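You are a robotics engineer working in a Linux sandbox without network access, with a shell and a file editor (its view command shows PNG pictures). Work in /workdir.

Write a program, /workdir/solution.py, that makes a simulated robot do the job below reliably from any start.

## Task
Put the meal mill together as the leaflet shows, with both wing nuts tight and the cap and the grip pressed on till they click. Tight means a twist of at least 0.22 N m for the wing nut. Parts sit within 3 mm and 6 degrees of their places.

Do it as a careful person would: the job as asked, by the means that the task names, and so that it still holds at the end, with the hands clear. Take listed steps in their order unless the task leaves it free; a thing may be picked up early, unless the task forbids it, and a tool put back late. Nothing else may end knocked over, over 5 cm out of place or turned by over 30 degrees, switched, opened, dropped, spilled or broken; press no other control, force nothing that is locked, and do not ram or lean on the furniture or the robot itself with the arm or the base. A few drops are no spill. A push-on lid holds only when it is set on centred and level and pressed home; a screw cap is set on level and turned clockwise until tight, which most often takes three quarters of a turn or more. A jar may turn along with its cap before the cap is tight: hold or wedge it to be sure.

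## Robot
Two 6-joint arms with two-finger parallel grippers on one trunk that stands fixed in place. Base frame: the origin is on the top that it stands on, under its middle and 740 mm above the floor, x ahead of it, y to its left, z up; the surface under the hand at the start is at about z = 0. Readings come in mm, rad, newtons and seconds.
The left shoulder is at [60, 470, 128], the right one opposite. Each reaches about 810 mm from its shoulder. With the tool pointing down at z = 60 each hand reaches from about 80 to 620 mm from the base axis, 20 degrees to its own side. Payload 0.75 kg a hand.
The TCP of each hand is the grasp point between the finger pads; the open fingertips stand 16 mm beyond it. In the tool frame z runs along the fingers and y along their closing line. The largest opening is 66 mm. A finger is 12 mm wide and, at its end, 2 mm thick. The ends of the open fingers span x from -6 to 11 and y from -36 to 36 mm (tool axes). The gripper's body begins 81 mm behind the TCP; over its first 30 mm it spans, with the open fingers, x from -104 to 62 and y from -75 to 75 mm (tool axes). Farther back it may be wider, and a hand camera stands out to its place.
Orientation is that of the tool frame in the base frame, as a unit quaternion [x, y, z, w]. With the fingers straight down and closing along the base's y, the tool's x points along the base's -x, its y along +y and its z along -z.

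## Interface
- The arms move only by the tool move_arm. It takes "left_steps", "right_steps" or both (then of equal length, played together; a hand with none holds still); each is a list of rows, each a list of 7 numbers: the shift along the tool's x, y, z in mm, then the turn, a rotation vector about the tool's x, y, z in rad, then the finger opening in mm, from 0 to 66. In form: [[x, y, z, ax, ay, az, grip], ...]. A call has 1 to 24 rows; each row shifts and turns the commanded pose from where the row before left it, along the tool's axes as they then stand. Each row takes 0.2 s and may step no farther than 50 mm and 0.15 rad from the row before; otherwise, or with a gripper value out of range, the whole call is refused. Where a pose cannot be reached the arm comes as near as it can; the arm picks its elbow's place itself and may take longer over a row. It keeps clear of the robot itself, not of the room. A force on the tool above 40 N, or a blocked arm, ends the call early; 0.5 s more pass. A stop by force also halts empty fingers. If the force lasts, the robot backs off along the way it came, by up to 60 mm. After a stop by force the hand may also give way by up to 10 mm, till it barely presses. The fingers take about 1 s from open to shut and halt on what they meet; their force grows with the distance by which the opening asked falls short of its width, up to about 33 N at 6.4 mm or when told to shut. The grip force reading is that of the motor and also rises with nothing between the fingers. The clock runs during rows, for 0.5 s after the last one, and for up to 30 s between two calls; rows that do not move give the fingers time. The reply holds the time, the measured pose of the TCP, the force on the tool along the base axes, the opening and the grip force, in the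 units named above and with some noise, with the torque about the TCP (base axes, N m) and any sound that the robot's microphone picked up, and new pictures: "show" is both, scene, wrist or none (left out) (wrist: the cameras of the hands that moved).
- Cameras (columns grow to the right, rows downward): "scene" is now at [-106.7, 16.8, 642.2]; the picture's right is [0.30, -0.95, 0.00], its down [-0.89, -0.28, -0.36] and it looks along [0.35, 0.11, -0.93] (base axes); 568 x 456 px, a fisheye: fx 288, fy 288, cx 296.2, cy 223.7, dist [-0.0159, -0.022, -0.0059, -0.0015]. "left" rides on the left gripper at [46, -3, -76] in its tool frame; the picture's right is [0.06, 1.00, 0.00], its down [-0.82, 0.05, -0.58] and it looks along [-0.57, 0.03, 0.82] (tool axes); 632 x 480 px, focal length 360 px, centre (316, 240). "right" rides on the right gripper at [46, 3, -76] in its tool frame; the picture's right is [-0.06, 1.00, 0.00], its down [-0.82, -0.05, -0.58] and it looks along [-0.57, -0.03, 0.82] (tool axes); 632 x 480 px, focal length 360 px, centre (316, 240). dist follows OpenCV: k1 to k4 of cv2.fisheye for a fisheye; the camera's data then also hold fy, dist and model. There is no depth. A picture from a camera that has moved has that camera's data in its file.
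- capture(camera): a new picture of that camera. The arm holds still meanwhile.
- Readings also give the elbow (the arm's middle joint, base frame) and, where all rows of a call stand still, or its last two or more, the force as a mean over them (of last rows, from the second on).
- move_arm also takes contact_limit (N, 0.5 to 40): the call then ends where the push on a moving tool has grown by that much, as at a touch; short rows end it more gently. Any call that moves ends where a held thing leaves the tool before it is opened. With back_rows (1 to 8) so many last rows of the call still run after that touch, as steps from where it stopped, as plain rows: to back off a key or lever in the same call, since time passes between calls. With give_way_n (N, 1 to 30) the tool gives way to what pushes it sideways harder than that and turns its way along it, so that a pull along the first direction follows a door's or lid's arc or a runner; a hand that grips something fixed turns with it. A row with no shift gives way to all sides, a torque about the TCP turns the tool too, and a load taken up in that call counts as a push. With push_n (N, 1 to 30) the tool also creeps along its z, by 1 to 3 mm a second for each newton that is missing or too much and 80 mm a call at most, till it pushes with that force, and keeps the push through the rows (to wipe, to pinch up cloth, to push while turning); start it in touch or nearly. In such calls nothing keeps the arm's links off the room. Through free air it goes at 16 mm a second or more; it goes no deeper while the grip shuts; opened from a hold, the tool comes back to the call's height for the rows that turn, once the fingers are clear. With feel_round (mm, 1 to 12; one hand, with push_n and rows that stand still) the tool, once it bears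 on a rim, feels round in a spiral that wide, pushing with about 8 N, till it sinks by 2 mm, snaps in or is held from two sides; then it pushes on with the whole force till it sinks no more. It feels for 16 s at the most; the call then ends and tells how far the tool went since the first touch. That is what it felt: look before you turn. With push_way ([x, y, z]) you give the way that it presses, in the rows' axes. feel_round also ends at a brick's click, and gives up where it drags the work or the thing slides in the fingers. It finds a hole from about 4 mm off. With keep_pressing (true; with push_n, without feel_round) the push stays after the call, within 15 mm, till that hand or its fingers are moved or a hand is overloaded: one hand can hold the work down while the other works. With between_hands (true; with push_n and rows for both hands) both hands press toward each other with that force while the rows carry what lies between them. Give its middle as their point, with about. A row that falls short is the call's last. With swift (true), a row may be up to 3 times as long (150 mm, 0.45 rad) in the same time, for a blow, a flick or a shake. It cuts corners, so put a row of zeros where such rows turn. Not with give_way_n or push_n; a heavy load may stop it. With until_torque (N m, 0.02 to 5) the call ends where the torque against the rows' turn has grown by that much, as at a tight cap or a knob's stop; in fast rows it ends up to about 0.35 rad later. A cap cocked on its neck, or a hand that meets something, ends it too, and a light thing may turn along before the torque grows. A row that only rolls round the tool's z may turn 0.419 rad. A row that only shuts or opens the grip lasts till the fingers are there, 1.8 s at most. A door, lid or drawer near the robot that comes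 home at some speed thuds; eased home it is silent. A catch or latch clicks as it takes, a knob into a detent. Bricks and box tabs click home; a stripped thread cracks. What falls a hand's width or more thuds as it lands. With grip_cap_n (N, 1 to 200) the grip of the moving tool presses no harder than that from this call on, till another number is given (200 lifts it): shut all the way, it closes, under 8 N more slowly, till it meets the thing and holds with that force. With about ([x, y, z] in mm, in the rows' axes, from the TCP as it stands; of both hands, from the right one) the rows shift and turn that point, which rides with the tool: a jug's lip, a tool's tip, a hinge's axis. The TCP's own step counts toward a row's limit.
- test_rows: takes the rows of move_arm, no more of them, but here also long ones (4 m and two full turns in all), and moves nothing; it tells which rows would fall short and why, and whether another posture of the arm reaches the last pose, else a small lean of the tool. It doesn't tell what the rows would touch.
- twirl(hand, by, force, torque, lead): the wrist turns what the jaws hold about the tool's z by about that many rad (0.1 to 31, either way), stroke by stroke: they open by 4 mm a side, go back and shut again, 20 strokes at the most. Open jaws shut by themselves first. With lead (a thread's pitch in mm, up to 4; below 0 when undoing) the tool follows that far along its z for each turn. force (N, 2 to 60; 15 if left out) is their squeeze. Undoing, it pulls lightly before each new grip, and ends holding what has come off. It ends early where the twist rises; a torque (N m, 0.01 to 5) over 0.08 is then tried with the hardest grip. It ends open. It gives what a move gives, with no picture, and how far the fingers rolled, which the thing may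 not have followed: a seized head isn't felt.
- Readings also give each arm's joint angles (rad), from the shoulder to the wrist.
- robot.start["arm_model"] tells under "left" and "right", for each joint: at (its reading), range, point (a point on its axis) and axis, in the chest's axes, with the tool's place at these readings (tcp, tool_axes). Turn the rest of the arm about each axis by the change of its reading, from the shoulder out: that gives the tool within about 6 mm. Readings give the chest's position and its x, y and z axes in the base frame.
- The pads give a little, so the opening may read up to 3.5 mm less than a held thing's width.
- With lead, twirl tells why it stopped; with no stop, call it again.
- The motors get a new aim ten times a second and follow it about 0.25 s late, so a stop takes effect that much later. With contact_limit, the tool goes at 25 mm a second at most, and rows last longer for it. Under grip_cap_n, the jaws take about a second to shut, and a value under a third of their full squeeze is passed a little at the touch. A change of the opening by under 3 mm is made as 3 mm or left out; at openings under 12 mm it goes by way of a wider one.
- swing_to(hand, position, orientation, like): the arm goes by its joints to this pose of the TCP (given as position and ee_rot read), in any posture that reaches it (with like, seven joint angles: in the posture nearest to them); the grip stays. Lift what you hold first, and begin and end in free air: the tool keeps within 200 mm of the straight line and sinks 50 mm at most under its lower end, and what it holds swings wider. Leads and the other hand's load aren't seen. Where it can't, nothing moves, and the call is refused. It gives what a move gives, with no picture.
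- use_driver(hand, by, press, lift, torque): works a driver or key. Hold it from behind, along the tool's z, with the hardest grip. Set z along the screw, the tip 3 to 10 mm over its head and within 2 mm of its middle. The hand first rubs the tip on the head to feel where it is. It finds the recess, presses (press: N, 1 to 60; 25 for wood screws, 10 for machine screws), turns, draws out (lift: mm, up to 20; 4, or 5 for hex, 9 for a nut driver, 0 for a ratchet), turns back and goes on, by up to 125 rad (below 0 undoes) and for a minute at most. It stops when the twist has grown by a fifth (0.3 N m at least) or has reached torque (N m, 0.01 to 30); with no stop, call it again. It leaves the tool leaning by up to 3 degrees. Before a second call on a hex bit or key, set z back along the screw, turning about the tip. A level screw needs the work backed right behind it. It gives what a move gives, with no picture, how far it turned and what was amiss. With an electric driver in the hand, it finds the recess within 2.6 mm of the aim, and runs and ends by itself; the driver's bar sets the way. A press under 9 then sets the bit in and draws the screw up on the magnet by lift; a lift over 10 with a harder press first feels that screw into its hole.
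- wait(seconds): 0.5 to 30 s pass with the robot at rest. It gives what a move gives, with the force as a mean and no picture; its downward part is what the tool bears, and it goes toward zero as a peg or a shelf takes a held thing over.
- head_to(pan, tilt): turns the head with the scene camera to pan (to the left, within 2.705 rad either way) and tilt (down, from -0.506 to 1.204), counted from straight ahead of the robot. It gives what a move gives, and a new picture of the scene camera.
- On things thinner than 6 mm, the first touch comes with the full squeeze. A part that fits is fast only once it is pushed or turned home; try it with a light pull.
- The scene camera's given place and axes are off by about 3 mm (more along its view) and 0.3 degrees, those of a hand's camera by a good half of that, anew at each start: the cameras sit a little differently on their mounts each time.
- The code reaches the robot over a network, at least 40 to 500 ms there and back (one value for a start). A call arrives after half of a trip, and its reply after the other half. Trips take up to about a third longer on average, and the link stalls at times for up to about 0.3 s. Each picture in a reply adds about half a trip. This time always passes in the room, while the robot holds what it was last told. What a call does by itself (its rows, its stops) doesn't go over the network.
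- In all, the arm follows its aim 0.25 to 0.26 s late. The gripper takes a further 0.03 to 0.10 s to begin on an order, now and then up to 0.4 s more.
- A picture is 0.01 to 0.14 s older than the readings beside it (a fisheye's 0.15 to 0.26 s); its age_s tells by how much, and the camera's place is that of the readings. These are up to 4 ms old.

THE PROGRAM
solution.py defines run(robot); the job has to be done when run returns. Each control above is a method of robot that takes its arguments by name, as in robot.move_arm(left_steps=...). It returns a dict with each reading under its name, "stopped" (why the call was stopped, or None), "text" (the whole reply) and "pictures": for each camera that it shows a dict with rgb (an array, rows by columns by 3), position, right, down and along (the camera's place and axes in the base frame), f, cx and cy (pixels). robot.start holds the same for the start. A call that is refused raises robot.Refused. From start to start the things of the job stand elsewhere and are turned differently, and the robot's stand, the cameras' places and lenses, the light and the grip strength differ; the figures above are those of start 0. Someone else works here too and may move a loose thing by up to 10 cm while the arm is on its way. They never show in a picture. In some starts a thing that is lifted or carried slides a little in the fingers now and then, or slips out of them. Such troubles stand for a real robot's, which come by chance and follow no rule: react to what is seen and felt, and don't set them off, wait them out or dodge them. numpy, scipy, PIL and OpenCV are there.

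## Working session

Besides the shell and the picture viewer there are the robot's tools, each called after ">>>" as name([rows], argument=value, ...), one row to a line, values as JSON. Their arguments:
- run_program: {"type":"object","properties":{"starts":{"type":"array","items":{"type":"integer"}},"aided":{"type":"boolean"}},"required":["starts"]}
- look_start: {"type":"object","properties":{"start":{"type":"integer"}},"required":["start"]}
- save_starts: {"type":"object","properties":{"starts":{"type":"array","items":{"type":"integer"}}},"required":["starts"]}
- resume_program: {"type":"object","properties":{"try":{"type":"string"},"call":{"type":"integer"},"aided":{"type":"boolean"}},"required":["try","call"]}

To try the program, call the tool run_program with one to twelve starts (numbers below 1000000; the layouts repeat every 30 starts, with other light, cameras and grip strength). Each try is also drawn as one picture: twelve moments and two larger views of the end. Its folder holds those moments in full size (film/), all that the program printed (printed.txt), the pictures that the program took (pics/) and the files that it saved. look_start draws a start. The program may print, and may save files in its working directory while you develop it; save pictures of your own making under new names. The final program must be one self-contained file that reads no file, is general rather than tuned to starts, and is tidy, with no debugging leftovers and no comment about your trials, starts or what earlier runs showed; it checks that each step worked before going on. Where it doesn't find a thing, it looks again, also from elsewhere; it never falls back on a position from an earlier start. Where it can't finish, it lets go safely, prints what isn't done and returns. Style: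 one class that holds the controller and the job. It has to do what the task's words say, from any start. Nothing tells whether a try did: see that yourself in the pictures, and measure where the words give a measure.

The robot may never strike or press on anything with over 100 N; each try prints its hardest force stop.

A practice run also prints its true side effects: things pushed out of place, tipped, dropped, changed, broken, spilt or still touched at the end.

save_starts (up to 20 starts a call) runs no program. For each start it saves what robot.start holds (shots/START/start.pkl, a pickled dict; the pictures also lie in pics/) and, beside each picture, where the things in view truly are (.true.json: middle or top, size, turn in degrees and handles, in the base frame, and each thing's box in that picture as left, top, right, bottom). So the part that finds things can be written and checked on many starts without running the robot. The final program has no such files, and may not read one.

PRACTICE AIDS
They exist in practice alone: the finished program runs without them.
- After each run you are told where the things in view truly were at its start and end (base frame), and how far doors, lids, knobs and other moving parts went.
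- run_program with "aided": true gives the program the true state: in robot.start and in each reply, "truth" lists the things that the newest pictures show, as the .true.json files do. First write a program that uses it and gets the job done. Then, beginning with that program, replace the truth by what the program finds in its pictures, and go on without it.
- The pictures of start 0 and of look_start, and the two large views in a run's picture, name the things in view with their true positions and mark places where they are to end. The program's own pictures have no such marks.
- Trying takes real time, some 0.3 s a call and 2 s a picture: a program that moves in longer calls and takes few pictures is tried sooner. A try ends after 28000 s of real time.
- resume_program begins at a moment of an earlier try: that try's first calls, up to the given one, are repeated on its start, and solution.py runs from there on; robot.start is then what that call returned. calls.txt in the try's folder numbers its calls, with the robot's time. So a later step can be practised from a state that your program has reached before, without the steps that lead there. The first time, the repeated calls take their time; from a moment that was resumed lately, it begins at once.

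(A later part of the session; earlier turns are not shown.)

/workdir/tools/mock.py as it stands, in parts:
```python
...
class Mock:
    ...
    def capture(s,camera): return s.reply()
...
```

```bash
cd /workdir && cat src/e_look.py
```

```text
    # ----------------------------------------------------------------------- looking

    def look(self, camera):
        """Takes a picture and gives it its true pose, its edges and its colours."""
        picture = self.listen(self.robot.capture(camera=camera))['pictures'][camera]
        image = cv2.GaussianBlur(100 * picture['rgb'].astype(np.uint16), (0, 0), 0.7)
        view = Record(camera=camera, image=image, focal=picture['f'], dist=picture.get('dist'),
                      centre=np.array([picture['cx'], picture['cy']]) - 0.5, pose=camera_pose(picture), screens=[])
        if camera in SIDE:
            arm = self.arms[camera]
            view.joints, view.pose = arm.joints, self.pose_at(camera) @ arm.lens
            view.screens.append(facing(solid(*fingers(arm.opening, 0.9)), inv(arm.lens)))
        view.screens += [facing(self.arm_mesh(hand), inv(view.pose)) for hand in SIDE if hand != camera]
        self.digest(view)
        return view

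    def digest(self, view):
        view.clear = np.ones(view.image.shape[:2], np.uint8)
        for screen in view.screens:
            view.clear *= 1 - silhouette(view, screen)
        view.edges = edge_map(view.image) * view.clear[..., None]
        spots = self.shown(view, view.pose, WORK_AREA + (self.mill.pose[:3, 3] if self.mill else (300, 0, 0)))[1]
        if len(spots) > 15 or view.camera not in self.table_colour:
            self.table_colour[view.camera] = np.median(view.image[spots[:, 1], spots[:, 0]], axis=0)
        view.colours = colour_maps(view.image, view.clear, self.table_colour[view.camera])

    @staticmethod
    def shown(view, pose, points, border=4):
        """Which points this view's camera would show from a pose, and their pixels."""
        seen = placed(inv(pose), points)
        pixels = np.round(project(view, seen).clip(-9, 9999)).astype(int)
        shown = (seen[:, 2] > 1) & in_picture(view, pixels, border)
        shown[shown] = view.clear[pixels[shown, 1], pixels[shown, 0]] > 0
        return shown, pixels[shown]

    def viewpoints(self, hand, target, distances, elevations, rolls=(0,), turn=15):
        """The joint positions at which the hand's camera looks at a point."""
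        distance, elevation, heading, roll = np.array(
            list(product(distances, elevations, range(0, 360, turn), rolls)), float).T
        tools = pointing(radians(heading), radians(55 - elevation)) @ rz(radians(roll))
        cameras = tools @ self.arms[hand].lens
        tools[:, :3, 3] = target - cameras[:, :3, 3] - cameras[:, :3, 2] * distance[:, None]
        joints = self.joints_for(hand, tools)
        return joints[joint_room(joints) > 0.05]

    def face(self, hand, target, radius, distances, elevations, cost_of, keep_off=(), floor=50.0):
        """Takes the hand's camera to a clear view of a point. cost_of judges the lines of sight."""
        arm = self.arms[hand]
        choices = self.viewpoints(hand, target, distances, elevations)
        eyes = (self.pose_at(hand, choices) @ arm.lens)[:, :3, 3]
        costs = cost_of(target - eyes) + norm((choices - arm.joints) * JOINT_LEVER, axis=1) / 1800
        points = np.concatenate([self.obstacles(hand), *keep_off])
        around = points[norm(points - target, axis=1) > radius] - target
        tries = 3
        for i in np.argsort(costs):
            ray = unit(eyes[i] - target)
            ahead = around[(around @ ray > 0) & (around @ ray < norm(eyes[i] - target))]
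            if (tries and norm(np.cross(ahead, ray), axis=1).min(initial=99) > 9
                    and self.clearance(hand, choices[i], points, FULL_OPENING, floor, 22) >= 22):
                arm.order, tries = FULL_OPENING, tries - 1
                if self.travel(hand, choices[i]):
                    return True
        return False

    # ------------------------------------------------------------------- calibrating

    def find_mill(self):
        """Finds the mill's body, the largest red thing, with the head's camera."""
        kind = KINDS['mill']
        for pan, tilt in ((0.0, 1.1), (0.3, 0.95), (-0.3, 0.95)):
            self.note(self.robot.head_to(pan=pan, tilt=tilt))
            view = self.look('scene')
            spots = ground(view, np.dstack(np.indices(view.clear.shape)[::-1]), 40)
            red = (view.colours['red'] > 127) & (abs(spots - (375, 0, 40)) < (275, 450, 1)).all(2)
            count, _, sizes, centres = cv2.connectedComponentsWithStats(
                cv2.morphologyEx(red.astype(np.uint8), cv2.MORPH_OPEN, np.ones((5, 5))))
            if count > 1:
                x, y, _ = ground(view, centres[1 + sizes[1:, cv2.CC_STAT_AREA].argmax()], 45)
                mill = Record(name='mill', kind=kind, seated=True)
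                starts = [shift(x, y) @ rz(radians(yaw)) for yaw in range(-40, 41, 10)]
                locate([view], mill, starts, 30, (10, 10, 0, 0, 0, 0.2))
                if mill.score > 0.4:
                    self.mill = mill
                    self.things.append(mill)
                    return True
        return False

    def find_clutter(self):
        """Finds the tall things at the back of the table, which the arms have to keep off."""
        view = self.look('scene')
        spots = list(product(range(400, 800, 90), range(-630, 631, 90)))
        for name, yaws in (('leaflet', range(-45, 46, 15)), ('tin', [0])):
            thing = Record(name=name, kind=KINDS[name], seated=False)
            starts = [shift(x, y) @ rz(radians(yaw)) for x, y in spots for yaw in yaws]
            locate([view], thing, starts, 60, (20, 20, 0, 0, 0, 0.2), keep=5)
            if thing.score > 0.25:
                self.things.append(thing)

    def fit_lens(self, hand, views):
        """Finds where the camera truly sits on the hand, from the open fingers in its pictures."""
        arm, steps = self.arms[hand], []
        for view in views:
            seen = Record(**{**vars(view), 'pose': arm.given_lens, 'screens': [], 'edges': edge_map(view.image)})
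            tips = Record(kind=Record(mesh=solid(*fingers(FULL_OPENING, 0, FINGER)), colour=None), pose=np.eye(4))
            offset, _ = best_shift(seen, tips.kind, tips.pose, 20)
            free = loose(seen, (2, 2, 2, 0.003, 0.003, 0.003), seen.pose)
            free.step[:2] = -offset * 100 / seen.focal
            seen.pose = seen.pose @ nudge(free.step)
            refine([seen], [tips], [free], (10, 6, 4, 3, 2, 2))
            steps.append(free.step)
        arm.lens = arm.given_lens @ nudge(np.median(steps, axis=0))

    def sight_mill(self, view, reach):
        """Finds the mill in a hand's picture and keeps that for the calibration."""
        mill = self.mill
        offset, _ = best_shift(view, mill.kind, mill.pose, reach)
        view.pose = view.pose @ nudge([0, 0, 0, offset[1] / view.focal, -offset[0] / view.focal, 0])
        refine([view], [mill], [loose(view, (30, 30, 30, 0.2, 0.2, 0.2), mill.pose @ shift(z=70))],
               (14, 10, 7, 5, 3, 2, 2))
        if mill.fit > 0.4 and mill.count > 300:
            self.sightings.append((view.camera, view.joints, inv(view.pose) @ mill.pose))

    def fit_arms(self):
        """Finds the joint offsets, the hands' mounts and the mill's pose that suit all sightings."""
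        first, middle = self.mill.pose, shift(z=70)

        def apply(x):
            self.mill.pose = shift(x[0], x[1]) @ first @ rz(x[2] / 300)
            for (hand, arm), (offsets, mount, base) in zip(self.arms.items(), x[3:].reshape(2, 3, 6)):
                shoulder = shift(*SHOULDER[hand])
                arm.offsets, arm.mount = offsets / 150, nudge(mount / (3, 3, 3, 1000, 1000, 1000))
                arm.base = shoulder @ nudge(base / (5, 5, 5, 1500, 1500, 1500)) @ inv(shoulder)

        def residuals(x):
            apply(x)
            errors = np.array([inv(self.mill.pose @ middle) @ self.pose_at(hand, joints) @ self.arms[hand].lens
                               @ seen @ middle for hand, joints, seen in self.sightings])
            return np.r_[(step_of(errors) * (1, 1, 1, 120, 120, 120)).ravel(), 0.06 * x]

        best = least_squares(residuals, np.zeros(39), loss='soft_l1').x
        self.misfit = residuals(best)[:-39].reshape(-1, 6)  # dev
        apply(best)

    def tour(self, hand, goals):
        """Takes a picture from each of some joint positions high over the table."""
        arm, goals, views = self.arms[hand], list(goals), []
        while goals:
            goal = goals.pop(int(norm((goals - arm.joints) * JOINT_LEVER, axis=1).argmin()))
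            if self.travel(hand, goal, 35):
                views.append(self.look(hand))
        self.park(hand)
        return views

    def calibrate(self):
        """Shows the mill to each hand's camera from widely different postures. Returns the views."""
        views = []
        for hand in SIDE:
            points, choices = self.obstacles(hand), []
            for distance in range(280, 700, 50):
                if len(choices) < 120 or distance < 450:
                    choices += [q for q in self.viewpoints(hand, placed(self.mill.pose, (0, 0, 70)), [distance],
                                                           range(15, 90, 8), (-30, 0, 30))
                                if self.clearance(hand, q, points, floor=225) >= 36]
            choices, chosen = np.array(choices), [self.arms[hand].joints]
            for _ in range(9):
                chosen.append(choices[norm(choices[:, None] - chosen, axis=2).min(1).argmax()])
            own = self.tour(hand, chosen[1:])
            for view in own:
                self.sight_mill(view, 60)
            self.fit_lens(hand, own)
            self.arms[hand].view = Record(**{key: getattr(own[0], key)
                                             for key in ('image', 'clear', 'focal', 'centre', 'dist')})
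            views += own
        for again in (True, False):
            self.fit_arms()
            self.sightings = []
            for view in views:
                view.pose = self.pose_at(view.camera, view.joints) @ self.arms[view.camera].lens
                if again:
                    self.sight_mill(view, 12)
        return views

    # ----------------------------------------------------------------- finding things

    def covered(self, view, pose, spots):
        """Which spots this view's camera would show well from a pose."""
        rays = pose[:3, 3] - spots
        return self.shown(view, pose, spots, 30)[0] & (norm(rays, axis=1) < 560) & (unit(rays)[:, 2] > 0.7)

    def survey(self, views):
        """Adds views from above till they show each spot of the work area twice."""
        spots = placed(self.mill.pose, WORK_AREA)
        for hand in SIDE:
            own = spots[:, 1] * SIDE[hand] < 20
            points = self.obstacles(hand)
            choices = np.concatenate([self.viewpoints(hand, spot, (400,), (65, 85), turn=45)
                                      for spot in spots[own][::5]])
            cover = np.array([self.covered(self.arms[hand].view, pose, spots) & own
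                              for pose in self.pose_at(hand, choices) @ self.arms[hand].lens])
            need, goals = 2.0 - sum((self.covered(view, view.pose, spots) for view in views), 0 * spots[:, 0]), []
            while len(goals) < 9:
                gains = cover @ need.clip(0, 2) ** 2 * self.random.uniform(0.9, 1.0, len(cover))
                best = gains.argmax()
                if gains[best] < 12:
                    break
                if self.clearance(hand, choices[best], points, floor=215) >= 36:
                    goals.append(choices[best])
                    need -= cover[best]
                cover[norm(choices - choices[best], axis=1) < 0.25] = False
            views += self.tour(hand, goals)
        self.floor = 0.0
        return views

    def levels_at(self, name, point):
        """The heights at which a thing of this name could rest near a point."""
        levels = {0.0, 12.0} if name == 'bridge' else {0.0}
        for thing in self.things:
            if thing.name in SHELVES and name not in SHELVES:
                *size, level = SHELVES[thing.name]
                if (abs(placed(inv(thing.pose), point)[:2]) < np.add(size, 8)).all():
                    levels.add(level)
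        return levels

    def fitted(self, views, name, middle, reach, slack=0.0):
        """A thing of this name for each way in which it can rest near a point, fitted to the views."""
        kind, trials, lean = KINDS[name], [], 0.002
        groups = [resting_poses(kind, *middle[:2], level, int(np.clip(300 / kind.radius, 4, 18)), [rest])
                  for level in self.levels_at(name, middle) for rest in kind.rests]
        if name == 'shaft' and middle[2] > 60:
            upright = Record(kind=kind, pose=shift(*middle[:2], 6))
            groups, lean = [[pose @ rz(yaw) for pose in leaning_poses(upright, (9,)) for yaw in (0, 0.5, 1.0)]], 0.02
        for starts in groups:
            trials.append(Record(name=name, kind=kind, seated=False, sure=False))
            trials[-1].views = locate(views, trials[-1], starts, reach, (5, 5, 0.3, lean, lean, 0.2),
                                      keep=2 + 3 * (lean > 0.01), slack=slack)
        return trials

    def weigh(self, views, name, middle):
        """A thing of this name near a point, placed and scored by the views that show it best."""
        radius = KINDS[name].radius
        ring = (middle + circle(min(radius * 0.6, 40), 0, 8))[None]
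        merits = [sample(view, view.open, ring).mean() ** 2 * scale_at(view, middle)
                  * unit(view.pose[:3, 3] - middle)[2] for view in views]
        views = [views[i] for i in np.argsort(merits)[:-5:-1] if merits[i] > 0.3 * max(merits)]
        leads = []
        for thing in self.fitted(views[:1], name, middle, 6 + radius / (2 if name == 'pan' else 4)) if views else ():
            doubt = 0.12 * sum(n == name and norm(spot - middle_of(thing)) < 15 for n, spot in self.misses)
            doubt += 0.15 * (name == 'shaft' and middle[2] < 60)
            doubt -= 0.1 * any(radius < 25 and norm(middle_of(t) - middle) < 100 for t in self.all_named('board'))
            del thing.views
            leads.append(Record(name=name, thing=thing, views=views, doubt=doubt,
                                score=match(views, thing.kind, thing.pose, 3) - doubt))
        return max(leads, key=lambda lead: lead.score, default=Record(name=name, score=0.0))

    def find(self, views, names, faintest=0.2):
        """Finds things of these names in the views and adds them to the known ones."""
        low, high = placed(self.mill.pose, WORK_AREA).min(0) - 60, placed(self.mill.pose, WORK_AREA).max(0) + 60
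        cells = np.dstack(np.meshgrid(*(np.arange(low[i], high[i], CELL) for i in (0, 1)), indexing='ij'))
        for view in views:
            view.open = view.clear * ~cover(view, Record(kind=Record(mesh=FEET), pose=np.eye(4)))
            for thing in self.things:
                if thing.name not in SHELVES or thing is self.mill:
                    view.open *= ~cover(view, thing, 10)
                    explain(view, thing)
        names = list(names)
        for shelves, least in ((True, 0.2), (False, 0.4), (False, faintest)):
            leads = self.leads(views, [name for name in names if (name in SHELVES) == shelves], cells)
            while True:
                lead = max((t for t in leads if t.name in names and t.score > least),
                           key=lambda t: t.score, default=None)
                if lead is None:
                    break
                thing, before = lead.thing, lead.score
                lead.score = thing.score = match(lead.views, thing.kind, thing.pose, 3) - lead.doubt
                if lead.score > before - 0.01:
                    self.adopt(thing, views)
                    names.remove(thing.name)
                    lead.score = 0.0

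    def leads(self, views, names, cells):
        """Things of these names, weighed at the spots where their colours show."""
        votes, leads = {}, []
        for name in dict.fromkeys(names):
            kind = KINDS[name]
            heights = (40,) if name == 'hopper' else (12, 30) if kind.radius < 25 else (12,)
            colour = 'steel' if name == 'pan' else kind.colour
            for z in heights:
                if (colour, z) not in votes:
                    votes[colour, z] = colour_vote(views, colour, np.insert(cells, 2, z, axis=2))
            spots = likely_spots(kind, [votes[colour, z] for z in heights], cells, 7)
            if name == 'shaft':
                spots[:0] = [placed(t.pose, (0, y, 104)) for t in self.all_named('block') for y in (-30, 30)]
            for number, spot in enumerate(spots):
                leads.append(self.weigh(views, name, spot))
                if kind.radius > 60 and number and max(t.score for t in leads if t.name == name) > 0.42:
                    break
        return leads

    def adopt(self, thing, views):
        """Adds a thing to the known ones, so that nothing else is seen in its place."""
        self.things.append(thing)
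        for view in views:
            if thing.name not in SHELVES:
                explain(view, thing)
            else:
                view.colours['brown'] *= ~cover(view, thing)
        if thing.name == 'bridge' and thing.pose[2, 3] > 6 and not self.all_named('rest'):
            self.things.append(Record(name='rest', kind=KINDS['rest'], seated=False, pose=shift(z=-12) @ thing.pose))

    def all_named(self, name):
        return [thing for thing in self.things if thing.name == name]

    def is_seated(self, name):
        return any(thing.seated for thing in self.all_named(name))

    def missing(self):
        """The names of the parts that have not been found."""
        names = [step.name for step in STAGES]
        for thing in self.things:
            if thing.name in names:
                names.remove(thing.name)
        return names

    def forget(self, thing):
        """Drops a part that is no longer where it was, and notes that place."""
        self.things = [other for other in self.things if other is not thing]
        self.misses.append((thing.name, middle_of(thing)))

    def views_of(self, middle, radius, distance, elevation, count=1, earlier=()):
        """Pictures of a point on the table, from as many sides."""
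        views = list(earlier)

        def cost_of(rays):
            steep = abs(np.degrees(np.arcsin(unit(rays)[:, 2])) + elevation) / 40
            alike = sum((unit(rays) @ view.pose[:3, 2] - 0.7).clip(0, 1) * 8 for view in views)
            return steep + alike + norm(rays, axis=1) / 150 + self.random.uniform(0, 0.1, len(rays))

        for _ in range(count):
            for hand in sorted(SIDE, key=lambda hand: norm(SHOULDER[hand] - middle)):
                self.park(OTHER[hand])
                if self.face(hand, middle, radius, distance + np.array([0, 40, 90]), (42, 54, 64, 75, 85), cost_of):
                    views.append(self.look(hand))
                    break
        return views

    def search(self, name, everywhere):
        """Looks for a lost part around where it was last, or on the whole table."""
        spots = [spot for missed, spot in self.misses if missed == name]
        if everywhere or not spots:
            for hand in SIDE:
                self.park(hand)
                self.open_to(hand, FULL_OPENING)
            views = self.survey([])
        else:
            views = self.views_of(spots[-1] * (1, 1, 0), 90, 340, 78, 3)
        self.find(views, self.missing(), 0.13)

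    def recognise(self, views, names, middle, reach):
        """The thing, of any of these names, that close views show near a point. The first name is likeliest."""
        best = max((trial for name, way in product(names, (1, -1))
                    for trial in self.fitted(views[::way], name, middle, reach, SLACK)),
                   key=lambda trial: trial.score + 0.02 * (trial.name == names[0]))
        if best.kind.order in (2, 4) and abs(best.pose[2, 2]) > 0.9:
            best_turn(best.views, best)
            locate(views, best, [best.pose], 1, (2, 2, 0.5, 0.002, 0.002, 0.05), slack=SLACK)
        if 0.2 < best.score < 0.55 and best.name != 'shaft':
            leaning = Record(**vars(best))
            locate(views, leaning, leaning_poses(best), 5, (5, 5, 3, 0.1, 0.1, 0.2), keep=5, slack=SLACK)
            best = leaning if leaning.score > best.score + 0.1 else best
        del best.views
        return best

    def inspect(self, thing):
        """Looks closely at a loose part, and finds out what it is and how it rests.

        Returns whether it is the part that it was taken for.
        """
        name, kind, middle, views = thing.name, thing.kind, middle_of(thing), []
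        for elevation in (62, 62) if name == 'shaft' else (75, 45):
            views = self.views_of(middle, kind.radius + 12, 130 + kind.radius * 1.3, elevation, earlier=views)
        if not views:
            if not thing.sure:
                self.forget(thing)
            return False
        doubted = self.missing() + [t.name for t in self.things if t.kind.grips and not t.sure]
        rivals = {other for other in doubted if other != name and KINDS[other].colour == kind.colour
                  and 0.6 < KINDS[other].radius / kind.radius < 1.6 and kind.radius < 45 and not thing.sure}
        for reach in np.array([12, 36]) + kind.radius / 4:
            best = self.recognise(views, [name, *sorted(rivals)], middle, reach)
            if best.score > 0.35:
                break
        known = [t for t in self.loose_parts(thing) if norm(middle_of(t) - middle_of(best)) < 8]
        if best.score < 0.35 or any(t.sure or t.name == best.name for t in known):
            self.forget(thing)
            return False
        if best.name != name and best.name not in self.missing():
            double = min((t for t in self.all_named(best.name) if not t.sure), key=lambda t: t.score)
            double.name, double.kind = name, kind
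        vars(thing).update(vars(best), sure=True)
        return best.name == name
```

```bash
cd /workdir && cat tools/harness.py; ls runs | grep -E "^03[5-9]" | tr '\n' ' '; ls runs/037_start33 | tr '\n' ' '; grep -h "let go" runs/037_*/log.txt | grep -E "bridge|spacer" | head -40
```

```text
import sys,os
os.environ["OMP_NUM_THREADS"]=os.environ["OPENBLAS_NUM_THREADS"]="1"
sys.path[:0]=['/workdir','/workdir/tools']
from devjob import *
class Dev(Logged,Assembler): pass
def run(robot):
    cfg=json.load(open('/workdir/cfg.json'));first=0
    if cfg.get('raw'): return exec(open('/workdir/'+cfg['raw']).read(),{**globals(),'robot':robot})
    if cfg.get('restore'): a=Dev.__new__(Dev);a.robot=robot
    else: a=Dev(robot)
    a.setup()
    try:
        if cfg.get('restore'):
            a.restore(glob.glob('/workdir/runs/%s*'%cfg['restore'])[0]+'/ck_%s.pkl'%cfg.get('ck',cfg['first']));first=cfg['first']
        else:
            a.tag='prepare';a.prepare();a.check_truth();a.checkpoint('found');a.tag='room';a.make_room()
        if cfg.get('pre'): exec(open('/workdir/'+cfg['pre']).read(),{**globals(),'a':a})
        for i,st in list(enumerate(STAGES))[first:cfg.get('last',99)]:
            if i in cfg.get('skip',()): continue
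            a.checkpoint(i);a.tag=st.name;a.say('STAGE',i,st.name);a.robot.limit=a.robot.n+(600 if i in(10,11) else 400)
            try: a.fit_part(st)
            except Exception as e:
                import traceback;a.say('FAILED',i,st.name,e if type(e) is RuntimeError else 'CRASH '+traceback.format_exc()[-1200:])
                if not (cfg.get('go_on') and sum(t.seated for t in a.things)>i+1): break
        else:
            a.checkpoint(cfg.get('last',99))
            if 'last' not in cfg:
                a.robot.limit=a.robot.n+200;a.tag='square';a.say('STAGE square');a.square_crank();a.say('ALL DONE')
        a.robot.limit=a.robot.n+200
        if cfg.get('post'): exec(open('/workdir/'+cfg['post']).read(),{**globals(),'a':a})
        a.clear_hands()
    except Exception:
        import traceback;a.say('CRASH',traceback.format_exc()[-1200:])
    finally:
        a.checkpoint('end')
035_start23 035_start26 036_start1 036_start11 036_start19 036_start2 036_start22 036_start23 036_start25 036_start26 036_start27 036_start29 037_start33 037_start34 037_start35 037_start36 037_start38 037_start39 037_start42 037_start50 037_start58 037_start59 038_start60 038_start67 038_start70 038_start73 038_start74 038_start75 038_start76 038_start77 038_start78 038_start81 039_start103 039_start133 039_start43 039_start73 calls.pkl calls.txt ck_0.pkl ck_1.pkl ck_10.pkl ck_11.pkl ck_12.pkl ck_13.pkl ck_14.pkl ck_15.pkl ck_2.pkl ck_3.pkl ck_4.pkl ck_5.pkl ck_6.pkl ck_7.pkl ck_8.pkl ck_9.pkl ck_99.pkl ck_end.pkl ck_found.pkl film film.png log.txt pics printed.txt solution.py v 
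```

```bash
cd /workdir && cat src/f_plan.py; sed -n 110,330p src/d_job.py
```

```text
    # ---------------------------------------------------------------------- planning

    def named(self, name):
        return self.all_named(name)[0]

    def seat_of(self, step):
        return self.named(step.base).pose @ step.seat

    def way_of(self, step):
        return self.named(step.base).pose[:3, :3] @ step.way

    def pan_corridor(self):
        """Points on the table in front of the mill, where the pan has to pass."""
        return placed(self.mill.pose, list(product(range(-190, -50, 5), range(-30, 31, 5), [10])))

    def free_places(self, thing):
        """Some poses on the table, well apart, in which a part could be set down."""
        kind, spots = thing.kind, placed(self.mill.pose, WORK_AREA)
        spots = spots[(spots[:, 0] > 80) & (spots[:, 0] < 560) & (abs(WORK_AREA[:, 1]) < 440)]
        around = placed(self.mill.pose, [circle(radius, 0, 60) for radius in (60, 115)])
        points = np.concatenate([self.fixtures([thing]), *around])
        if not self.is_seated('pan'):
            points = np.r_[points, self.pan_corridor(), self.pan_corridor() - (30, 0, 0)]
        near = cKDTree(points[points[:, 2] < 260, :2])
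        room = near.query(spots[:, :2])[0]
        merit = np.where(room > 30, room.clip(0, 90 + kind.radius) - 0.12 * abs(spots[:, 1]), -np.inf)
        steady = [rest for rest in kind.rests if rest[2, 2] > -0.9 and (kind.order != 2 or abs(rest[2, 0]) < 0.99)]
        places = []
        for _ in range(12):
            if merit.max() > -np.inf:
                spot = spots[merit.argmax()]
                merit[norm(spots - spot, axis=1) < 100] = -np.inf
                places += [pose for pose in resting_poses(kind, *spot[:2], step=30, rests=steady)
                           if near.query(placed(pose, kind.cloud[::5])[:, :2])[0].min() > 20]
        return places

    def first_costs(self, hand, tools, grips, rise):
        """The least that grips at these tool poses can cost: by reach, lean and the table alone."""
        costs = np.full(tools.shape[:-2], np.inf)
        lowest = (tools[..., 2, :3] @ HAND_CORNERS.T.astype(tools.dtype)).min(-1) + tools[..., 2, 3]
        widths = np.array([grip.width for grip in grips])[:, None]
        slant = abs(tools[..., 2, 1])
        fine = (lowest - slant * (widths / 2 + 7) > 1.2) & (slant < 0.5) & (tools[..., 2, 2] < 0.2)
        room = np.minimum(joint_room(self.joints_for(hand, tools[fine])),
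                          joint_room(self.joints_for(hand, shift(*rise) @ tools[fine])))
        costs[fine] = np.where(room > 0.02, 0.03 / (room.clip(0, 1) + 0.05), np.inf)
        return costs + 2 * slant * (widths > 5) + np.array([grip.cost for grip in grips])[:, None] / 2

    def least_gap(self, hand, poses, points, opening):
        """The least clearance at some tool poses; the test ends at the first one that fails."""
        least = 12.0
        for joints in self.joints_for(hand, np.array(poses)):
            if joint_room(joints) < -0.02:
                return 0.0
            least = min(least, self.clearance(hand, joints, points, opening, enough=least, laden=False))
            if least < 1.2:
                return 0.0
        return least

    def table_cost(self, hand, kind, pose, grip, points):
        """What the lack of room adds to the cost of a grip on a part that rests at this pose."""
        tool, opening = pose @ grip.pose, min(FULL_OPENING, grip.width + 14)
        poses = [tool @ shift(z=-back) for back in (0, 20, grip.run_up)]
        least = self.least_gap(hand, poses, np.r_[points, placed(pose, kind.cloud).astype(np.float32)], opening)
        least = min(least, self.least_gap(hand, [shift(z=35) @ tool], points, grip.width))
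        return 2.5 / least if least > 1.2 else np.inf

    def seat_cost(self, hand, step, seat, grip, points):
        """The same for a part on its way to the seat; also how far before it to let go."""
        way, best = self.way_of(step), (np.inf, 0.0)
        for drop in np.linspace(0, step.drop, int(step.drop / 4) + 2):
            pose = shift(*(-drop * way)) @ seat
            tool = pose @ grip.pose
            least = self.least_gap(hand, [tool @ shift(z=-back) for back in (0, 20, grip.run_up - 15)], points,
                                   min(FULL_OPENING, grip.width + 9))
            if least > 1.2:
                best = min(best, (2.5 / least + drop / 15, drop))
            if least > 5:
                break
        if best[0] < np.inf:
            poses = [shift(*(-ahead * way)) @ seat @ grip.pose
                     for ahead in np.linspace(step.entry, best[1], int(step.entry / 25) + 2)[:-1]]
            least = self.least_gap(hand, poses, points, grip.width)
            best = (best[0] + 2.5 / least if least > 1.2 else np.inf, best[1])
        return best

    def plan(self, thing, step=None, without=()):
        """The first of the cheapest moves that bring a part to its seat, or just to a free spot.

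        On its way the part may be set down on the table, to turn it or to change hands.
        """
        kind, grips, hands = thing.kind, thing.kind.grips, list(SIDE)
        points = self.fixtures([thing, *without])
        poses = np.array([grip.pose for grip in grips])[:, None]
        turns = rz(np.arange(kind.order) * 2 * pi / kind.order)
        places = [thing.pose, *self.free_places(thing)]
        # costs[place, hand, grip, turn] start as lower bounds, and are made true where they matter.
        costs = np.array([[self.first_costs(hand, place @ turns @ poses, grips, (0, 0, 35)) for hand in hands]
                          + np.array(0.8 * (place[2, 2] < 0.9)) for place in places])
        costs += np.array([[1.5 * sum(failure == (hand, id(grip)) for failure in self.failures) for grip in grips]
                           for hand in hands])[..., None]
        tables = Record(costs=costs, least=costs.min(-1), known=np.zeros(costs.shape, bool))
        if step:
            seats = self.seat_of(step) @ rz(np.arange(step.order) * 2 * pi / step.order)
            costs = np.array([self.first_costs(hand, seats @ poses, grips, -step.entry * self.way_of(step))
                              for hand in hands]) + self.seat_bias(step, seats, poses)
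            goals = Record(costs=costs, least=costs.min(-1), known=np.zeros(costs.shape, bool))
            drops = np.zeros(costs.shape)
        # How a square hole is turned can't be seen while its part lies on its side.
        keyed = step and step.name in ('cone burr', 'worm')
        blind = np.array([np.inf if keyed and place[2, 2] < 0.9 else 0.0 for place in places])[:, None, None]
        for count in range(4000):
            # values[n][place, hand, grip] is the cost still to come for a part just taken up, with n more stops.
            values = [blind + (goals.least if step else tables.least[1:].min(0, initial=np.inf))]
            stops = []
            for _ in range(3 if step else 0):
                onward = (tables.least + values[-1])[1:].min((1, 2), initial=np.inf)
                stops.append(tables.least[1:] + onward[:, None, None] + 2.5)
                values.append(np.minimum(values[0], stops[-1].min(0, initial=np.inf)))
            place, chain = 0, []
            for level in range(len(values) - 1, -1, -1):
                total = tables.least[place] + values[level][place]
                h, g = np.unravel_index(total.argmin(), total.shape)
                if np.isinf(total[h, g]):
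                    return None
                chain.append((place, h, g, tables.costs[place, h, g].argmin()))
                if step and values[level][place, h, g] == values[0][place, h, g]:
                    chain.append((h, g, goals.costs[h, g].argmin()))
                    break
                place = 1 + (stops[level - 1] if step else tables.least[1:])[:, h, g].argmin()
                chain.append((place, h, g, tables.costs[place, h, g].argmin()))
            unknown = [at for at in chain if not (tables if len(at) == 4 else goals).known[at]]
            for at in unknown:
                (h, g, k), book = at[-3:], tables if len(at) == 4 else goals
                if book is tables:
                    extra = self.table_cost(hands[h], kind, places[at[0]] @ turns[k], grips[g], points)
                else:
                    extra, drops[at] = self.seat_cost(hands[h], step, seats[k], grips[g], points)
                book.costs[at] += max(extra - (0.4 if book is tables else 0.8) - count / 250, -0.1)
                book.known[at], book.least[at[:-1]] = True, book.costs[at[:-1]].min()
            if not unknown:
                (_, h, g, k), end = chain[:2]
                final = len(end) == 3
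                return Record(hand=hands[h], grip=grips[g], turn=turns[k], final=final, moves=len(chain) // 2,
                              goal=inv(self.seat_of(step)) @ seats[end[-1]] if final
                              else places[end[0]] @ turns[end[-1]], drop=drops[end] if final else 0.0)
        return None

    def seat_bias(self, step, seats, poses):
        """What a stage adds to the cost of each grip and turn at its seat."""
        if step.name == 'crank':
            return np.where(seats[:, :3, 0] @ self.mill.pose[:3, 1] < -0.7, 0.0, np.inf)
        if step.name == 'pan':
            return np.where(poses[..., 1, 3] < -25, 0.0, np.inf)
        return np.where(abs(poses[..., 2, 1]) < 0.6, 0.0, np.inf)

    def loose_parts(self, but=None):
        return [thing for thing in self.things if thing.kind.grips and not thing.seated and thing is not but]

    def blocker(self, thing, step):
        """The loose part that leaves no room to move this one, if there is such a part."""
        near = cKDTree(placed(thing.pose, thing.kind.cloud))
        if step and step.name == 'pan':
            near = cKDTree(np.r_[near.data, self.pan_corridor()])
        others = sorted(self.loose_parts(thing), key=lambda t: near.query(placed(t.pose, t.kind.cloud))[0].min())
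        if self.plan(thing, step, others):
            return next(t for i, t in enumerate(others) if self.plan(thing, step, others[:i + 1]))
        return None

    def can_pick(self, thing, points):
        """Whether some hand could take a part up among these points."""
        kind = thing.kind
        poses = thing.pose @ rz(np.arange(kind.order) * 2 * pi / kind.order)
        for hand in SIDE:
            costs = self.first_costs(hand, poses @ np.array([grip.pose for grip in kind.grips])[:, None], kind.grips,
                                     (0, 0, 35))
            if any(self.table_cost(hand, kind, poses[k], kind.grips[g], points) < np.inf
                   for g, k in zip(*np.nonzero(costs < np.inf))):
                return True
        return False

    def misplaced(self):
        """The loose parts that lie in the pan's way, or that the growing mill would put out of reach."""
        corridor, points = cKDTree(self.pan_corridor()[:, :2]), self.fixtures(self.loose_parts())
        seats, found = {'mill': self.mill.pose}, []
        for step in STAGES:
            for thing in self.all_named(step.name) * (step.name not in seats and step.name != 'pan'):
                if not thing.seated and (corridor.query(placed(thing.pose, thing.kind.cloud)[:, :2])[0].min() < 8
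                                         or not self.can_pick(thing, points)):
                    found.append(thing)
            seats[step.name] = seats[step.base] @ step.seat
            points = np.r_[points, placed(seats[step.name], KINDS[step.name].cloud).astype(np.float32)]
        return found
            arm.opening = reply[hand + '_opening']
            if arm.load is not None:
                arm.load.pose = self.pose_at(hand) @ arm.held

    def send(self, hand, aims, **options):
        """Commands a row for each aim. Returns whether all of them were carried out."""
        arm, poses = self.arms[hand], [self.arms[hand].aim]
        for aim in aims:
            step = step_of(inv(poses[-1]) @ aim)
            poses += list(between(poses[-1], aim, int(max(norm(step[:3]) / 49, norm(step[3:]) / 0.148)) + 1))
        for first in range(0, len(poses) - 1, 24):
            batch = np.array(poses[first:first + 25])
            rows = [[*step, float(arm.order)] for step in step_of(inv(batch[:-1]) @ batch[1:]).tolist()]
            reply = self.robot.move_arm(**{hand + '_steps': rows}, **options)
            self.note(reply)
            short = reply['stopped'] or 'as far as the arm can' in reply['text']
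            arm.aim, arm.trust = batch[-1], 0 if short else arm.trust - len(rows)
            if reply['stopped']:
                # From a stop till its next swing, the robot makes up for the arm's sag by itself.
                arm.aim, arm.borne = reading_pose(reply, hand), arm.borne + arm.lag
                arm.lag, arm.way = np.zeros((2, 6))
            if arm.load is not None and ('left the tool' in reply['text'] or arm.opening < arm.width / 2 - 2):
                name, arm.load = arm.load.name, None
                raise InterruptedError(f'the {name} has slipped out of the {hand} hand')
            if short:
                return False
        return True

    def regain(self, hand):
        """Makes the arm's commanded pose a known one, by a swing to where it stands.

        It is trusted for some hundred rows, in which their small errors add up.
        """
        arm = self.arms[hand]
        lag = np.clip(arm.lag + arm.borne, -0.015, 0.015)
        joints = np.clip(arm.joints + lag, JOINT_LOW - JOINT_SPARE, JOINT_HIGH + JOINT_SPARE)
        aim = forward(hand, joints)
        with suppress(self.robot.Refused):
            self.note(self.robot.swing_to(hand=hand, position=aim[:3, 3].tolist(),
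                                          orientation=Rotation.from_matrix(aim[:3, :3]).as_quat().tolist(),
                                          like=np.insert(joints, 2, 0).tolist()))
            arm.aim, arm.trust, arm.lag = aim, 500, lag
            arm.borne, arm.way = np.zeros((2, 6))

    def follow(self, hand, path, touching=False, onward=False, **options):
        """Leads the joints along a path, allowing for their sag and for their friction.

        An onward path begins where the last one was to end, so a push is kept up.
        """
        arm, aims = self.arms[hand], []
        last, run = arm.goal if onward else arm.joints, np.zeros(6)
        for joints in path:
            change, last = joints - last, joints
            arm.way = np.clip(arm.way + change / 0.002, -1, 1)
            run = np.where(run * change < 0, 0, run) + change
            aims.append(joints + arm.lag + JOINT_FRICTION * arm.way)
        aims = np.clip(aims, JOINT_LOW - JOINT_SPARE - 0.02, JOINT_HIGH + JOINT_SPARE)
        done = self.send(hand, forward(hand, aims), **options)
        arm.goal = last if done else arm.joints
        if done and not touching:
            arm.lag = np.clip(arm.lag + 0.8 * (abs(run) > 0.005) * (last - arm.joints), -0.05, 0.05)
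        return done

    def straight(self, hand, pose, pace=10.0, **options):
        """Moves the tool along a straight line, by about pace mm a row."""
        start = self.pose_at(hand, self.arms[hand].goal if options.get('onward') else None)
        step = step_of(inv(start) @ pose)
        count = int(max(norm(step[:3]), 200 * norm(step[3:])) / pace) + 1
        path = self.joints_for(hand, between(start, pose, count))
        path = path[np.cumsum(joint_room(path) < -JOINT_SPARE) == 0]
        return len(path) > 0 and self.follow(hand, path, **options) and len(path) == count

    def error_from(self, hand, pose, way=DOWN):
        """How far the tool is from a pose; an error along way counts half."""
        error = step_of(inv(pose) @ self.pose_at(hand))
        offset = pose[:3, :3] @ error[:3]
        return max(norm(np.cross(offset, way)), abs(offset @ way) / 2, norm(error[3:]) * 45)

    def settle(self, hand, pose, way=DOWN, back=7.0, tolerance=0.6, tries=5):
        """Brings the tool exactly to a pose, with all joints arriving as if it went on along way."""
        goal = self.joints_for(hand, pose)
        before = self.joints_for(hand, shift(*(-back * way)) @ pose)
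        if min(joint_room(goal), joint_room(before)) < -JOINT_SPARE:
            return np.inf
        before -= 0.007 * np.where(goal > before, 1, -1)
        arm, error = self.arms[hand], np.inf
        for _ in range(tries):
            lead, lag, last = int(norm((before - arm.joints) * JOINT_LEVER) / 15) + 2, arm.lag, error
            self.follow(hand, [*np.linspace(arm.joints, before, lead)[1:], before, *np.linspace(before, goal, 6)[1:]])
            error = self.error_from(hand, pose, way)
            if error > max(2.5, 0.8 * last):
                arm.lag = lag
                break
            if error < tolerance:
                break
        return error

    def open_to(self, hand, opening, **options):
        arm = self.arms[hand]
        arm.order = float(np.clip(opening, 0, FULL_OPENING))
        self.send(hand, [arm.aim] * 2, **options)

    def fixtures(self, without=()):
        """Points on all that stands still."""
        clouds = [placed(t.pose, t.kind.cloud) for t in self.things if not any(t is w for w in without)]
        return np.concatenate([*clouds, FEET_CLOUD]).astype(np.float32)

    def arm_rods(self, hand, joints):
        elbow, wrist, _ = (frame[:3, 3] for frame in links(hand, joints + self.arms[hand].offsets))
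        return rod(elbow, wrist, 36), rod(SHOULDER[hand], elbow, 45)

    def arm_cloud(self, hand, joints):
        rods = [loft.reshape(-1, 3) for loft in self.arm_rods(hand, joints)]
        return np.concatenate([placed(self.pose_at(hand, joints), HAND_CLOUD), *rods]).astype(np.float32)

    def arm_mesh(self, hand):
        arm, tool = self.arms[hand], self.pose_at(hand)
        return solid(*(placed(tool, loft) for loft in (*fingers(arm.opening, 1.5), *HAND_BODY)),
                     *(loft[[0, -1]] for loft in self.arm_rods(hand, arm.joints)))

    def obstacles(self, hand):
        """Points on all that this hand could hit."""
        other = OTHER[hand]
        return np.r_[self.fixtures([self.arms[hand].load]), self.arm_cloud(other, self.arms[other].joints)]

    def clearance(self, hand, joints, points, opening=None, floor=0.0, enough=40.0, laden=True):
        """The least gap between the arm, at these joints, and the points, the table or the walls."""
        arm = self.arms[hand]
        opening = arm.order if opening is None else opening
        elbow, wrist, tool = links(hand, joints + arm.offsets)
        elbow, wrist, tool = elbow[:3, 3], wrist[:3, 3], arm.base @ tool @ arm.mount
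        corners = placed(tool, spread(HAND_CORNERS, opening))
        laden = laden and arm.load is not None
        if laden:
            load = box_corners(arm.load.kind.mesh.corners)
            corners = np.r_[corners, placed(tool @ arm.held, load)]
        reach = np.r_[corners, [wrist, elbow]] - self.mill.pose[:3, 3]
        gaps = [enough, corners[:, 2].min() - max(floor, self.floor), (ROOM_HIGH - reach).min()]
        if norm((corners - SHOULDER[hand])[:, :2], axis=1).min() < KEEP_OUT_RADIUS + enough + 25:
            # The robot keeps the hand, as it reads it, out of a cylinder round the arm's foot.
            skin = placed(forward(hand, joints), spread(HAND_SKIN, opening))
            gaps.append(np.maximum(norm((skin - SHOULDER[hand])[:, :2], axis=1) - KEEP_OUT_RADIUS,
                                   skin[:, 2] - KEEP_OUT_TOP).min())
        near = within(points, corners.min(0) - enough, corners.max(0) + enough)
        if laden:
            inside = placed(inv(tool @ arm.held), near)
            gaps.append(np.maximum(load.min(0) - inside, inside - load.max(0)).max(1).min(initial=enough))
        near = ((near - tool[:3, 3]) @ tool[:3, :3]).astype(np.float32)
        gaps.append(gap(within(near, (-107 - enough, -999, -999), (68 + enough, 999, enough - 64)), BODY_PLANES) - 2)
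        near[:, 1] = abs(near[:, 1]) - opening / 2
        gaps.append(gap(within(near, np.array([-27, 0, -75]) - enough, np.array([27, 24, 16]) + enough), FINGER_PLANES))
        for start, end, radius in ((wrist, elbow, 40), (elbow, 0.6 * elbow + 0.4 * SHOULDER[hand], 44)):
            near = within(points, np.minimum(start, end) - radius - enough, np.maximum(start, end) + radius + enough)
            near = near - start
            share = np.clip(near @ (end - start) / norm(end - start) ** 2, 0, 1)
            gaps.append(norm(near - share[:, None] * (end - start), axis=1).min(initial=99) - radius)
        return min(gaps)

    def route(self, hand, goal, margin):
        """Joint positions by which the arm gets to goal without touching anything, if there are any."""
        arm, points = self.arms[hand], self.obstacles(hand)
        ends = np.array([arm.joints, goal])
        end_gaps = np.array([self.clearance(hand, q, points, enough=margin + 3) for q in ends])
        end_spots = forward(hand, ends)[:, :3, 3]

        def free(joints):
            away = norm(end_spots - forward(hand, joints)[:3, 3], axis=1)
            need = min(margin, (end_gaps - 3 + 0.12 * away).min())
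            return self.clearance(hand, joints, points, enough=margin) >= need

        nodes = [arm.rest]
        for end in ends:
            pose = self.pose_at(hand, end)
            nodes += [self.joints_for(hand, shift(z=rise) @ pose @ shift(z=-back))
                      for rise, back in ((25, 0), (60, 0), (130, 0), (0, 40), (40, 70))]
            nodes += [end - (0, lift, bend, 0, 0, 0)
                      for lift, bend in ((0.15, 0), (0.35, 0), (0.7, 0), (0.6, -0.4), (0.2, 0.5))]
        for extra in (0, 25, 60, 120):
            mixes = self.random.uniform(size=(extra, 6))
            nodes += list(ends[0] * mixes + ends[1] * (1 - mixes) - (0, 0.4, 0, 0, 0, 0)
                          + self.random.normal(size=(extra, 6)) * 0.35)
            nodes = [q for q in nodes if joint_room(q) > 0 and free(q)]
            graph = np.array([*ends, *nodes])
            lengths = norm((graph[:, None] - graph) * JOINT_LEVER, axis=2) + 30
            tested = set()
            while True:
                total, before = dijkstra(lengths, indices=1, return_predecessors=True)
                if np.isinf(total[0]):
                    break
                chain = [0]
                while chain[-1] != 1:
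                    chain.append(before[chain[-1]])
                for a, b in zip(chain, chain[1:]):
                    if (a, b) not in tested:
                        tested.add((a, b))
                        steps = np.linspace(graph[a], graph[b], int(lengths[a, b] / 20) + 2)[1:-1]
                        if not all(free(q) for q in self.random.permutation(steps)):
                            lengths[a, b] = lengths[b, a] = 0
                            break
                else:
                    return list(graph[chain])
        return []

    def travel(self, hand, goal, margin=25.0):
        """Takes the arm through free air to the joint position goal."""
        if joint_room(goal) < -JOINT_SPARE:
            return False
        if self.arms[hand].trust <= 0:
            self.regain(hand)
        route = self.route(hand, goal, margin) or self.route(hand, goal, margin / 2.5)
        path = []
        for first, last in zip(route, route[1:]):
            count = int(norm((last - first) * JOINT_LEVER) / 32) + 3
            path += [first + (last - first) * (1 - np.cos(pi * (i + 1) / count)) / 2 for i in range(count)]
        self.arms[hand].trim = np.eye(4)
        return bool(path) and self.follow(hand, path)

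    def park(self, hand):
        arm = self.arms[hand]
        if abs(arm.joints - arm.rest).max() > 0.1:
            self.travel(hand, arm.rest)
```

```bash
cd /workdir && python - <<'E'
import glob,os
run='040_start163'
calls=[l.split() for l in open(f'runs/{run}/calls.txt')]
caps=[c for c in calls if c[3] in('capture','head_to')]
fs=sorted([os.path.basename(f)[:-4] for f in glob.glob(f'runs/{run}/pics/*.png')],key=lambda f:int(f.split('_')[0]))[3:]
print(len(caps),len(fs))
for c,f in zip(caps,fs):
    if 570<int(f.split('_')[0])<630: print(c,f)
E
sed -n 1,200p tools/devjob.py | cut -c1-220 | head -120
```

```text
297 297
['526', '1187.2', 's', 'capture'] 579_left
['532', '1197.8', 's', 'capture'] 585_left
['534', '1200.9', 's', 'capture'] 587_left
['536', '1202.6', 's', 'capture'] 589_right
['538', '1205.5', 's', 'capture'] 591_right
['548', '1223.8', 's', 'capture'] 601_left
['559', '1241.0', 's', 'capture'] 612_left
['562', '1244.3', 's', 'capture'] 615_left
['564', '1246.2', 's', 'capture'] 617_right
['568', '1259.6', 's', 'capture'] 622_left
['573', '1278.1', 's', 'capture'] 627_right
['575', '1282.9', 's', 'capture'] 629_right
from dev import *
import io
NAME={'meal pan':'pan','mill shaft':'shaft','feed worm':'worm','crank grip':'grip','shaft cap':'cap'}
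def truth_things(start):
    seen={}
    for c in ('scene','left','right'):
        for t in json.load(open(f'/workdir/shots/{start%30}/pics/000_{c}.true.json'))['things']: seen[(t['name'],tuple(t['centre']))]=t
    return list(seen.values())
def truth_pose(t):
    n=NAME.get(t['name'],t['name']);K=KINDS[n];c=np.array(t['centre'])
    yaw=radians(t['yaw'])+(pi/2 if n in('bridge','hopper') else 0)
    if t['tilt']<20: R=rz(yaw)
    elif t['tilt']>160: R=rz(yaw)@ry(pi)
    else: R=rz(yaw)@rx(radians(90 if n!='grip' else 87))@rz(-pi/2)
    return n,shift(*c)@R@shift(*-K.middle)
def new(n,T): return Record(name=n,kind=KINDS[n],pose=T,seated=False)
def keep_outs(M): return [new('leaflet',M),new('tin',M@shift(268,-490))]
def from_truth(L):
    out=[]
    for t in L:
        if t['name'] in('peg board','shaft block','bridge rest'): continue
        n,T=truth_pose(t);out.append(new(n,T))
        if n=='shaft': out.append(new('block',T@shift(30,0,-6)@rz(pi/2)))
        if n=='bridge': out.append(new('rest',T@shift(0,0,-12)))
    return out
def start_no(): return int(os.getcwd().split('start')[-1].split('_')[0])
class Saver(pickle.Pickler):
    def persistent_id(self,o):
        if isinstance(o,Record):
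            for n,k in KINDS.items():
                if k is o: return n
class Loader(pickle.Unpickler):
    def persistent_load(self,n): return KINDS[n]
def save(o,f):
    with open(f,'wb') as h: Saver(h).dump(o)
def load(f): return Loader(open(f,'rb')).load()
class Spy:
    "counts and logs the calls"
    def __init__(self,robot,job): self.r=robot;self.start=robot.start;self.Refused=robot.Refused;self.job=job;self.n=0;self.limit=1e9;self.truth=None;self.log=[];self.spent=0
    def __getattr__(self,name):
        f=getattr(self.r,name)
        def call(**k):
            if self.n>self.limit: self.limit+=60;raise RuntimeError('call limit')
            t=time.time();r=f(**k);self.spent+=time.time()-t;self.n+=1;self.last=r
            if r.get('truth'): self.truth=r['truth']
            if name not in('capture','test_rows'):
                self.log.append(dict(n=self.n,name=name,args=k,reply={a:b for a,b in r.items() if a not in('pictures','truth') and (a!='text' or r['stopped'] or r.get('heard'))},aim={h:a.aim for h,a in self.job.arms.item
                extra=[l for l in r['text'].split('\n') if any(w in l.lower() for w in('heard','click','snap','thud','sound','felt','feel','crack','as far as','twist','slid'))]
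                if r['stopped'] or extra: self.job.say('   [%d %s] %s %s'%(self.n,name,r['stopped'],' | '.join(extra)[:400]))
            return r
        return call
class Logged:
    "keeps every view, with the things as they were believed, for later study"
    tag=''
    def setup(self):
        self.robot=Spy(self.robot,self);self.views=[];self.t0=time.time();self.out=open('log.txt','w')
    def say(self,*a): print(*a,file=self.out,flush=True)
    def look(self,camera):
        v=super().look(camera);r=self.robot.last
        v.rgb=r['pictures'][camera]['rgb'];v.tag=self.tag;v.truth=r.get('truth');v.n=self.robot.n;v.pose0=v.pose;v.table=self.table_colour[camera]
        v.before=[(t.name,t.pose,t.seated) for t in self.things];self.pending=getattr(self,'pending',[])+[v]
        if self.tag=='prepare': self.flush()
        return v
    def flush(self,keep=False):
        os.makedirs('v',exist_ok=True)
        for v in getattr(self,'pending',[]):
            d={k:x for k,x in vars(v).items() if k not in('image','edges','clear','colours','rgb','open')};d['after']=[(t.name,t.pose,t.seated) for t in self.things]
            d['png']=cv2.imencode('.png',v.rgb)[1];pickle.dump(d,open('v/%04d.pkl'%v.n,'wb'));del v.rgb
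        self.pending=[]
    def report(self,what,thing,ref):
        e=step_of(inv(ref)@thing.pose);e[:3]=ref[:3,:3]@e[:3];e[3:]=np.degrees(ref[:3,:3]@e[3:])
        V=[v.n for v in getattr(self,'pending',[])];self.flush()
        self.say('  %4d %-22s d=%s r=%s fit %.2f sc %.2f open %s %s'%(self.robot.n,what,e[:3].round(1),e[3:].round(1),getattr(thing,'fit',0),getattr(thing,'score',0),[round(a.opening,1) for a in self.arms.values()],V or 
    def true(self,names):
        T=getattr(self.robot,'truth',None)
        if isinstance(T,dict): T=T['things']
        if isinstance(T,list): self.say('      TRUE',' ; '.join('%s %s y%d t%d'%(t['name'],np.round(t['centre']).astype(int),t['yaw'],t['tilt']) for t in T if NAME.get(t['name'],t['name']) in names and t['centre'][2]>24)
    def survey(self,views):
        V=super().survey(views)
        if not hasattr(self,'views_n'): self.views_n=[v.n for v in V];self.view_poses=[v.pose for v in V];self.say('misfit',len(self.misfit),np.sqrt((self.misfit**2).mean(0)),'views',len(V))
        self.flush();return V
    def check_truth(self):
        import find_test;self.found=[];bad,sc,ex=find_test.check(self,'start%d'%start_no());self.say('FOUND bad',bad,'missing',self.missing())
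    def search(self,name,everywhere):
        self.say('  SEARCH',name,everywhere);super().search(name,everywhere);self.flush();self.say('   got',[(t.name,middle_of(t).round(),round(float(t.score),2)) for t in self.all_named(name) if not t.seated],'missing',
    def misplaced(self):
        r=super().misplaced();self.say('  misplaced',[t.name for t in r]);return r
    def peek(self,hand,thing):
        if self.robot.start.get('truth'): self.true((thing.name,'crank'))
    def sight(self,hand,*a,**k):
        V=super().sight(hand,*a,**k);T=self.turning_parts()
        self.say('      views',[(round(float(np.degrees(np.arctan2(*v.pose[1::-1,2])))),round(float(np.degrees(np.arcsin(-v.pose[2,2]))))) for v in V],'shaft lean %s yaw %.0f'%(np.degrees(T[0].pose[:2,2]).round(1),np.deg
    def screw(self,thing,most):
        r=super().screw(thing,most);self.true((thing.name,'bridge'));self.say('  tight',r,'most',most);return r
    def shove(self,thing):
        b=middle_of(thing);super().shove(thing);self.say('  SHOVE',thing.name,b.round(),middle_of(thing).round())
    def check_pan(self):
        self.say('  CHECK PAN');super().check_pan();self.true(('pan',))
    def recover(self,thing):
        self.say('  RECOVER',thing.name);r=super().recover(thing);self.say('  recovered',r);return r
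    def put_away(self,move):
        self.say('  PUT AWAY');return super().put_away(move)
    def insert(self,step,move):
        r=super().insert(step,move);self.true((step.name,'shaft','crank'));return r
    def inspect(self,thing):
        b=thing.pose;n=thing.name;r=super().inspect(thing);self.report('inspect %s%s'%(n,'' if r else ' NO '+thing.name),thing,b);return r
    def plan(self,thing,step=None,without=()):
        t=time.time();m=super().plan(thing,step,without)
        if len(without): return m
        self.say('  plan',thing.name,'NONE' if m is None else '%s pitch %d final %s moves %d drop %.0f to %s'%(m.hand,round(np.degrees(np.arctan2(-m.grip.pose[2,0],-m.grip.pose[2,2]))),m.final,m.moves,m.drop,m.goal[:3,3]
    def travel(self,hand,goal,*a,**k):
        r=super().travel(hand,goal,*a,**k)
        if not r: self.say('  travel failed',hand,np.round(goal,2))
        return r
    def checkpoint(self,name):
        self.flush();d={k:v for k,v in vars(self).items() if k not in('robot','views','out','pending','reply','t0','found')}
        save(dict(state=d,n=self.robot.n),f'ck_{name}.pkl');pickle.dump(self.robot.log,open('calls.pkl','wb'))
        self.say('CHECKPOINT',name,'call',self.robot.n,'real %.0f (robot %.0f) clock %.0f'%(time.time()-self.t0,self.robot.spent,self.reply['clock']))
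    def restore(self,f):
        D=load(f);self.floor=0.0;vars(self).update(D['state']);self.robot.n=D['n'];self.reply=self.robot.start
```

```bash
cd /workdir && sed -n 538,564p runs/040_start163/calls.txt | tr '\n' ';'; cp tools/harness.py solution.py && cat > tools/probe163.py <<'E'
s=robot.start
print({k:v for k,v in s.items() if k.startswith('left_') and 'joint' not in k or k in('heard','stopped','clock')})
r=robot.capture(camera='right')
T=r['truth'];T=T['things'] if isinstance(T,dict) else T
print([(t['name'],t['centre'],t['tilt']) for t in T if t['name'] in('spacer','hopper')])
E
echo '{"raw":"tools/probe163.py"}' > cfg.json
```

```text
538 1205.5 s capture;539 1211.9 s move_arm;540 1214.0 s move_arm;541 1216.2 s move_arm;542 1217.2 s move_arm;543 1218.3 s move_arm;544 1219.4 s move_arm;545 1220.7 s move_arm;546 1222.1 s move_arm;547 1223.6 s move_arm;548 1223.8 s capture;549 1229.6 s move_arm;550 1230.6 s move_arm;551 1231.7 s move_arm;552 1232.8 s move_arm;553 1233.8 s move_arm;554 1234.9 s move_arm;555 1236.4 s move_arm;556 1237.9 s move_arm;557 1239.3 s move_arm;558 1240.8 s move_arm;559 1241.0 s capture;560 1242.5 s move_arm;561 1244.2 s move_arm;562 1244.3 s capture;563 1246.0 s move_arm;564 1246.2 s capture;
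```

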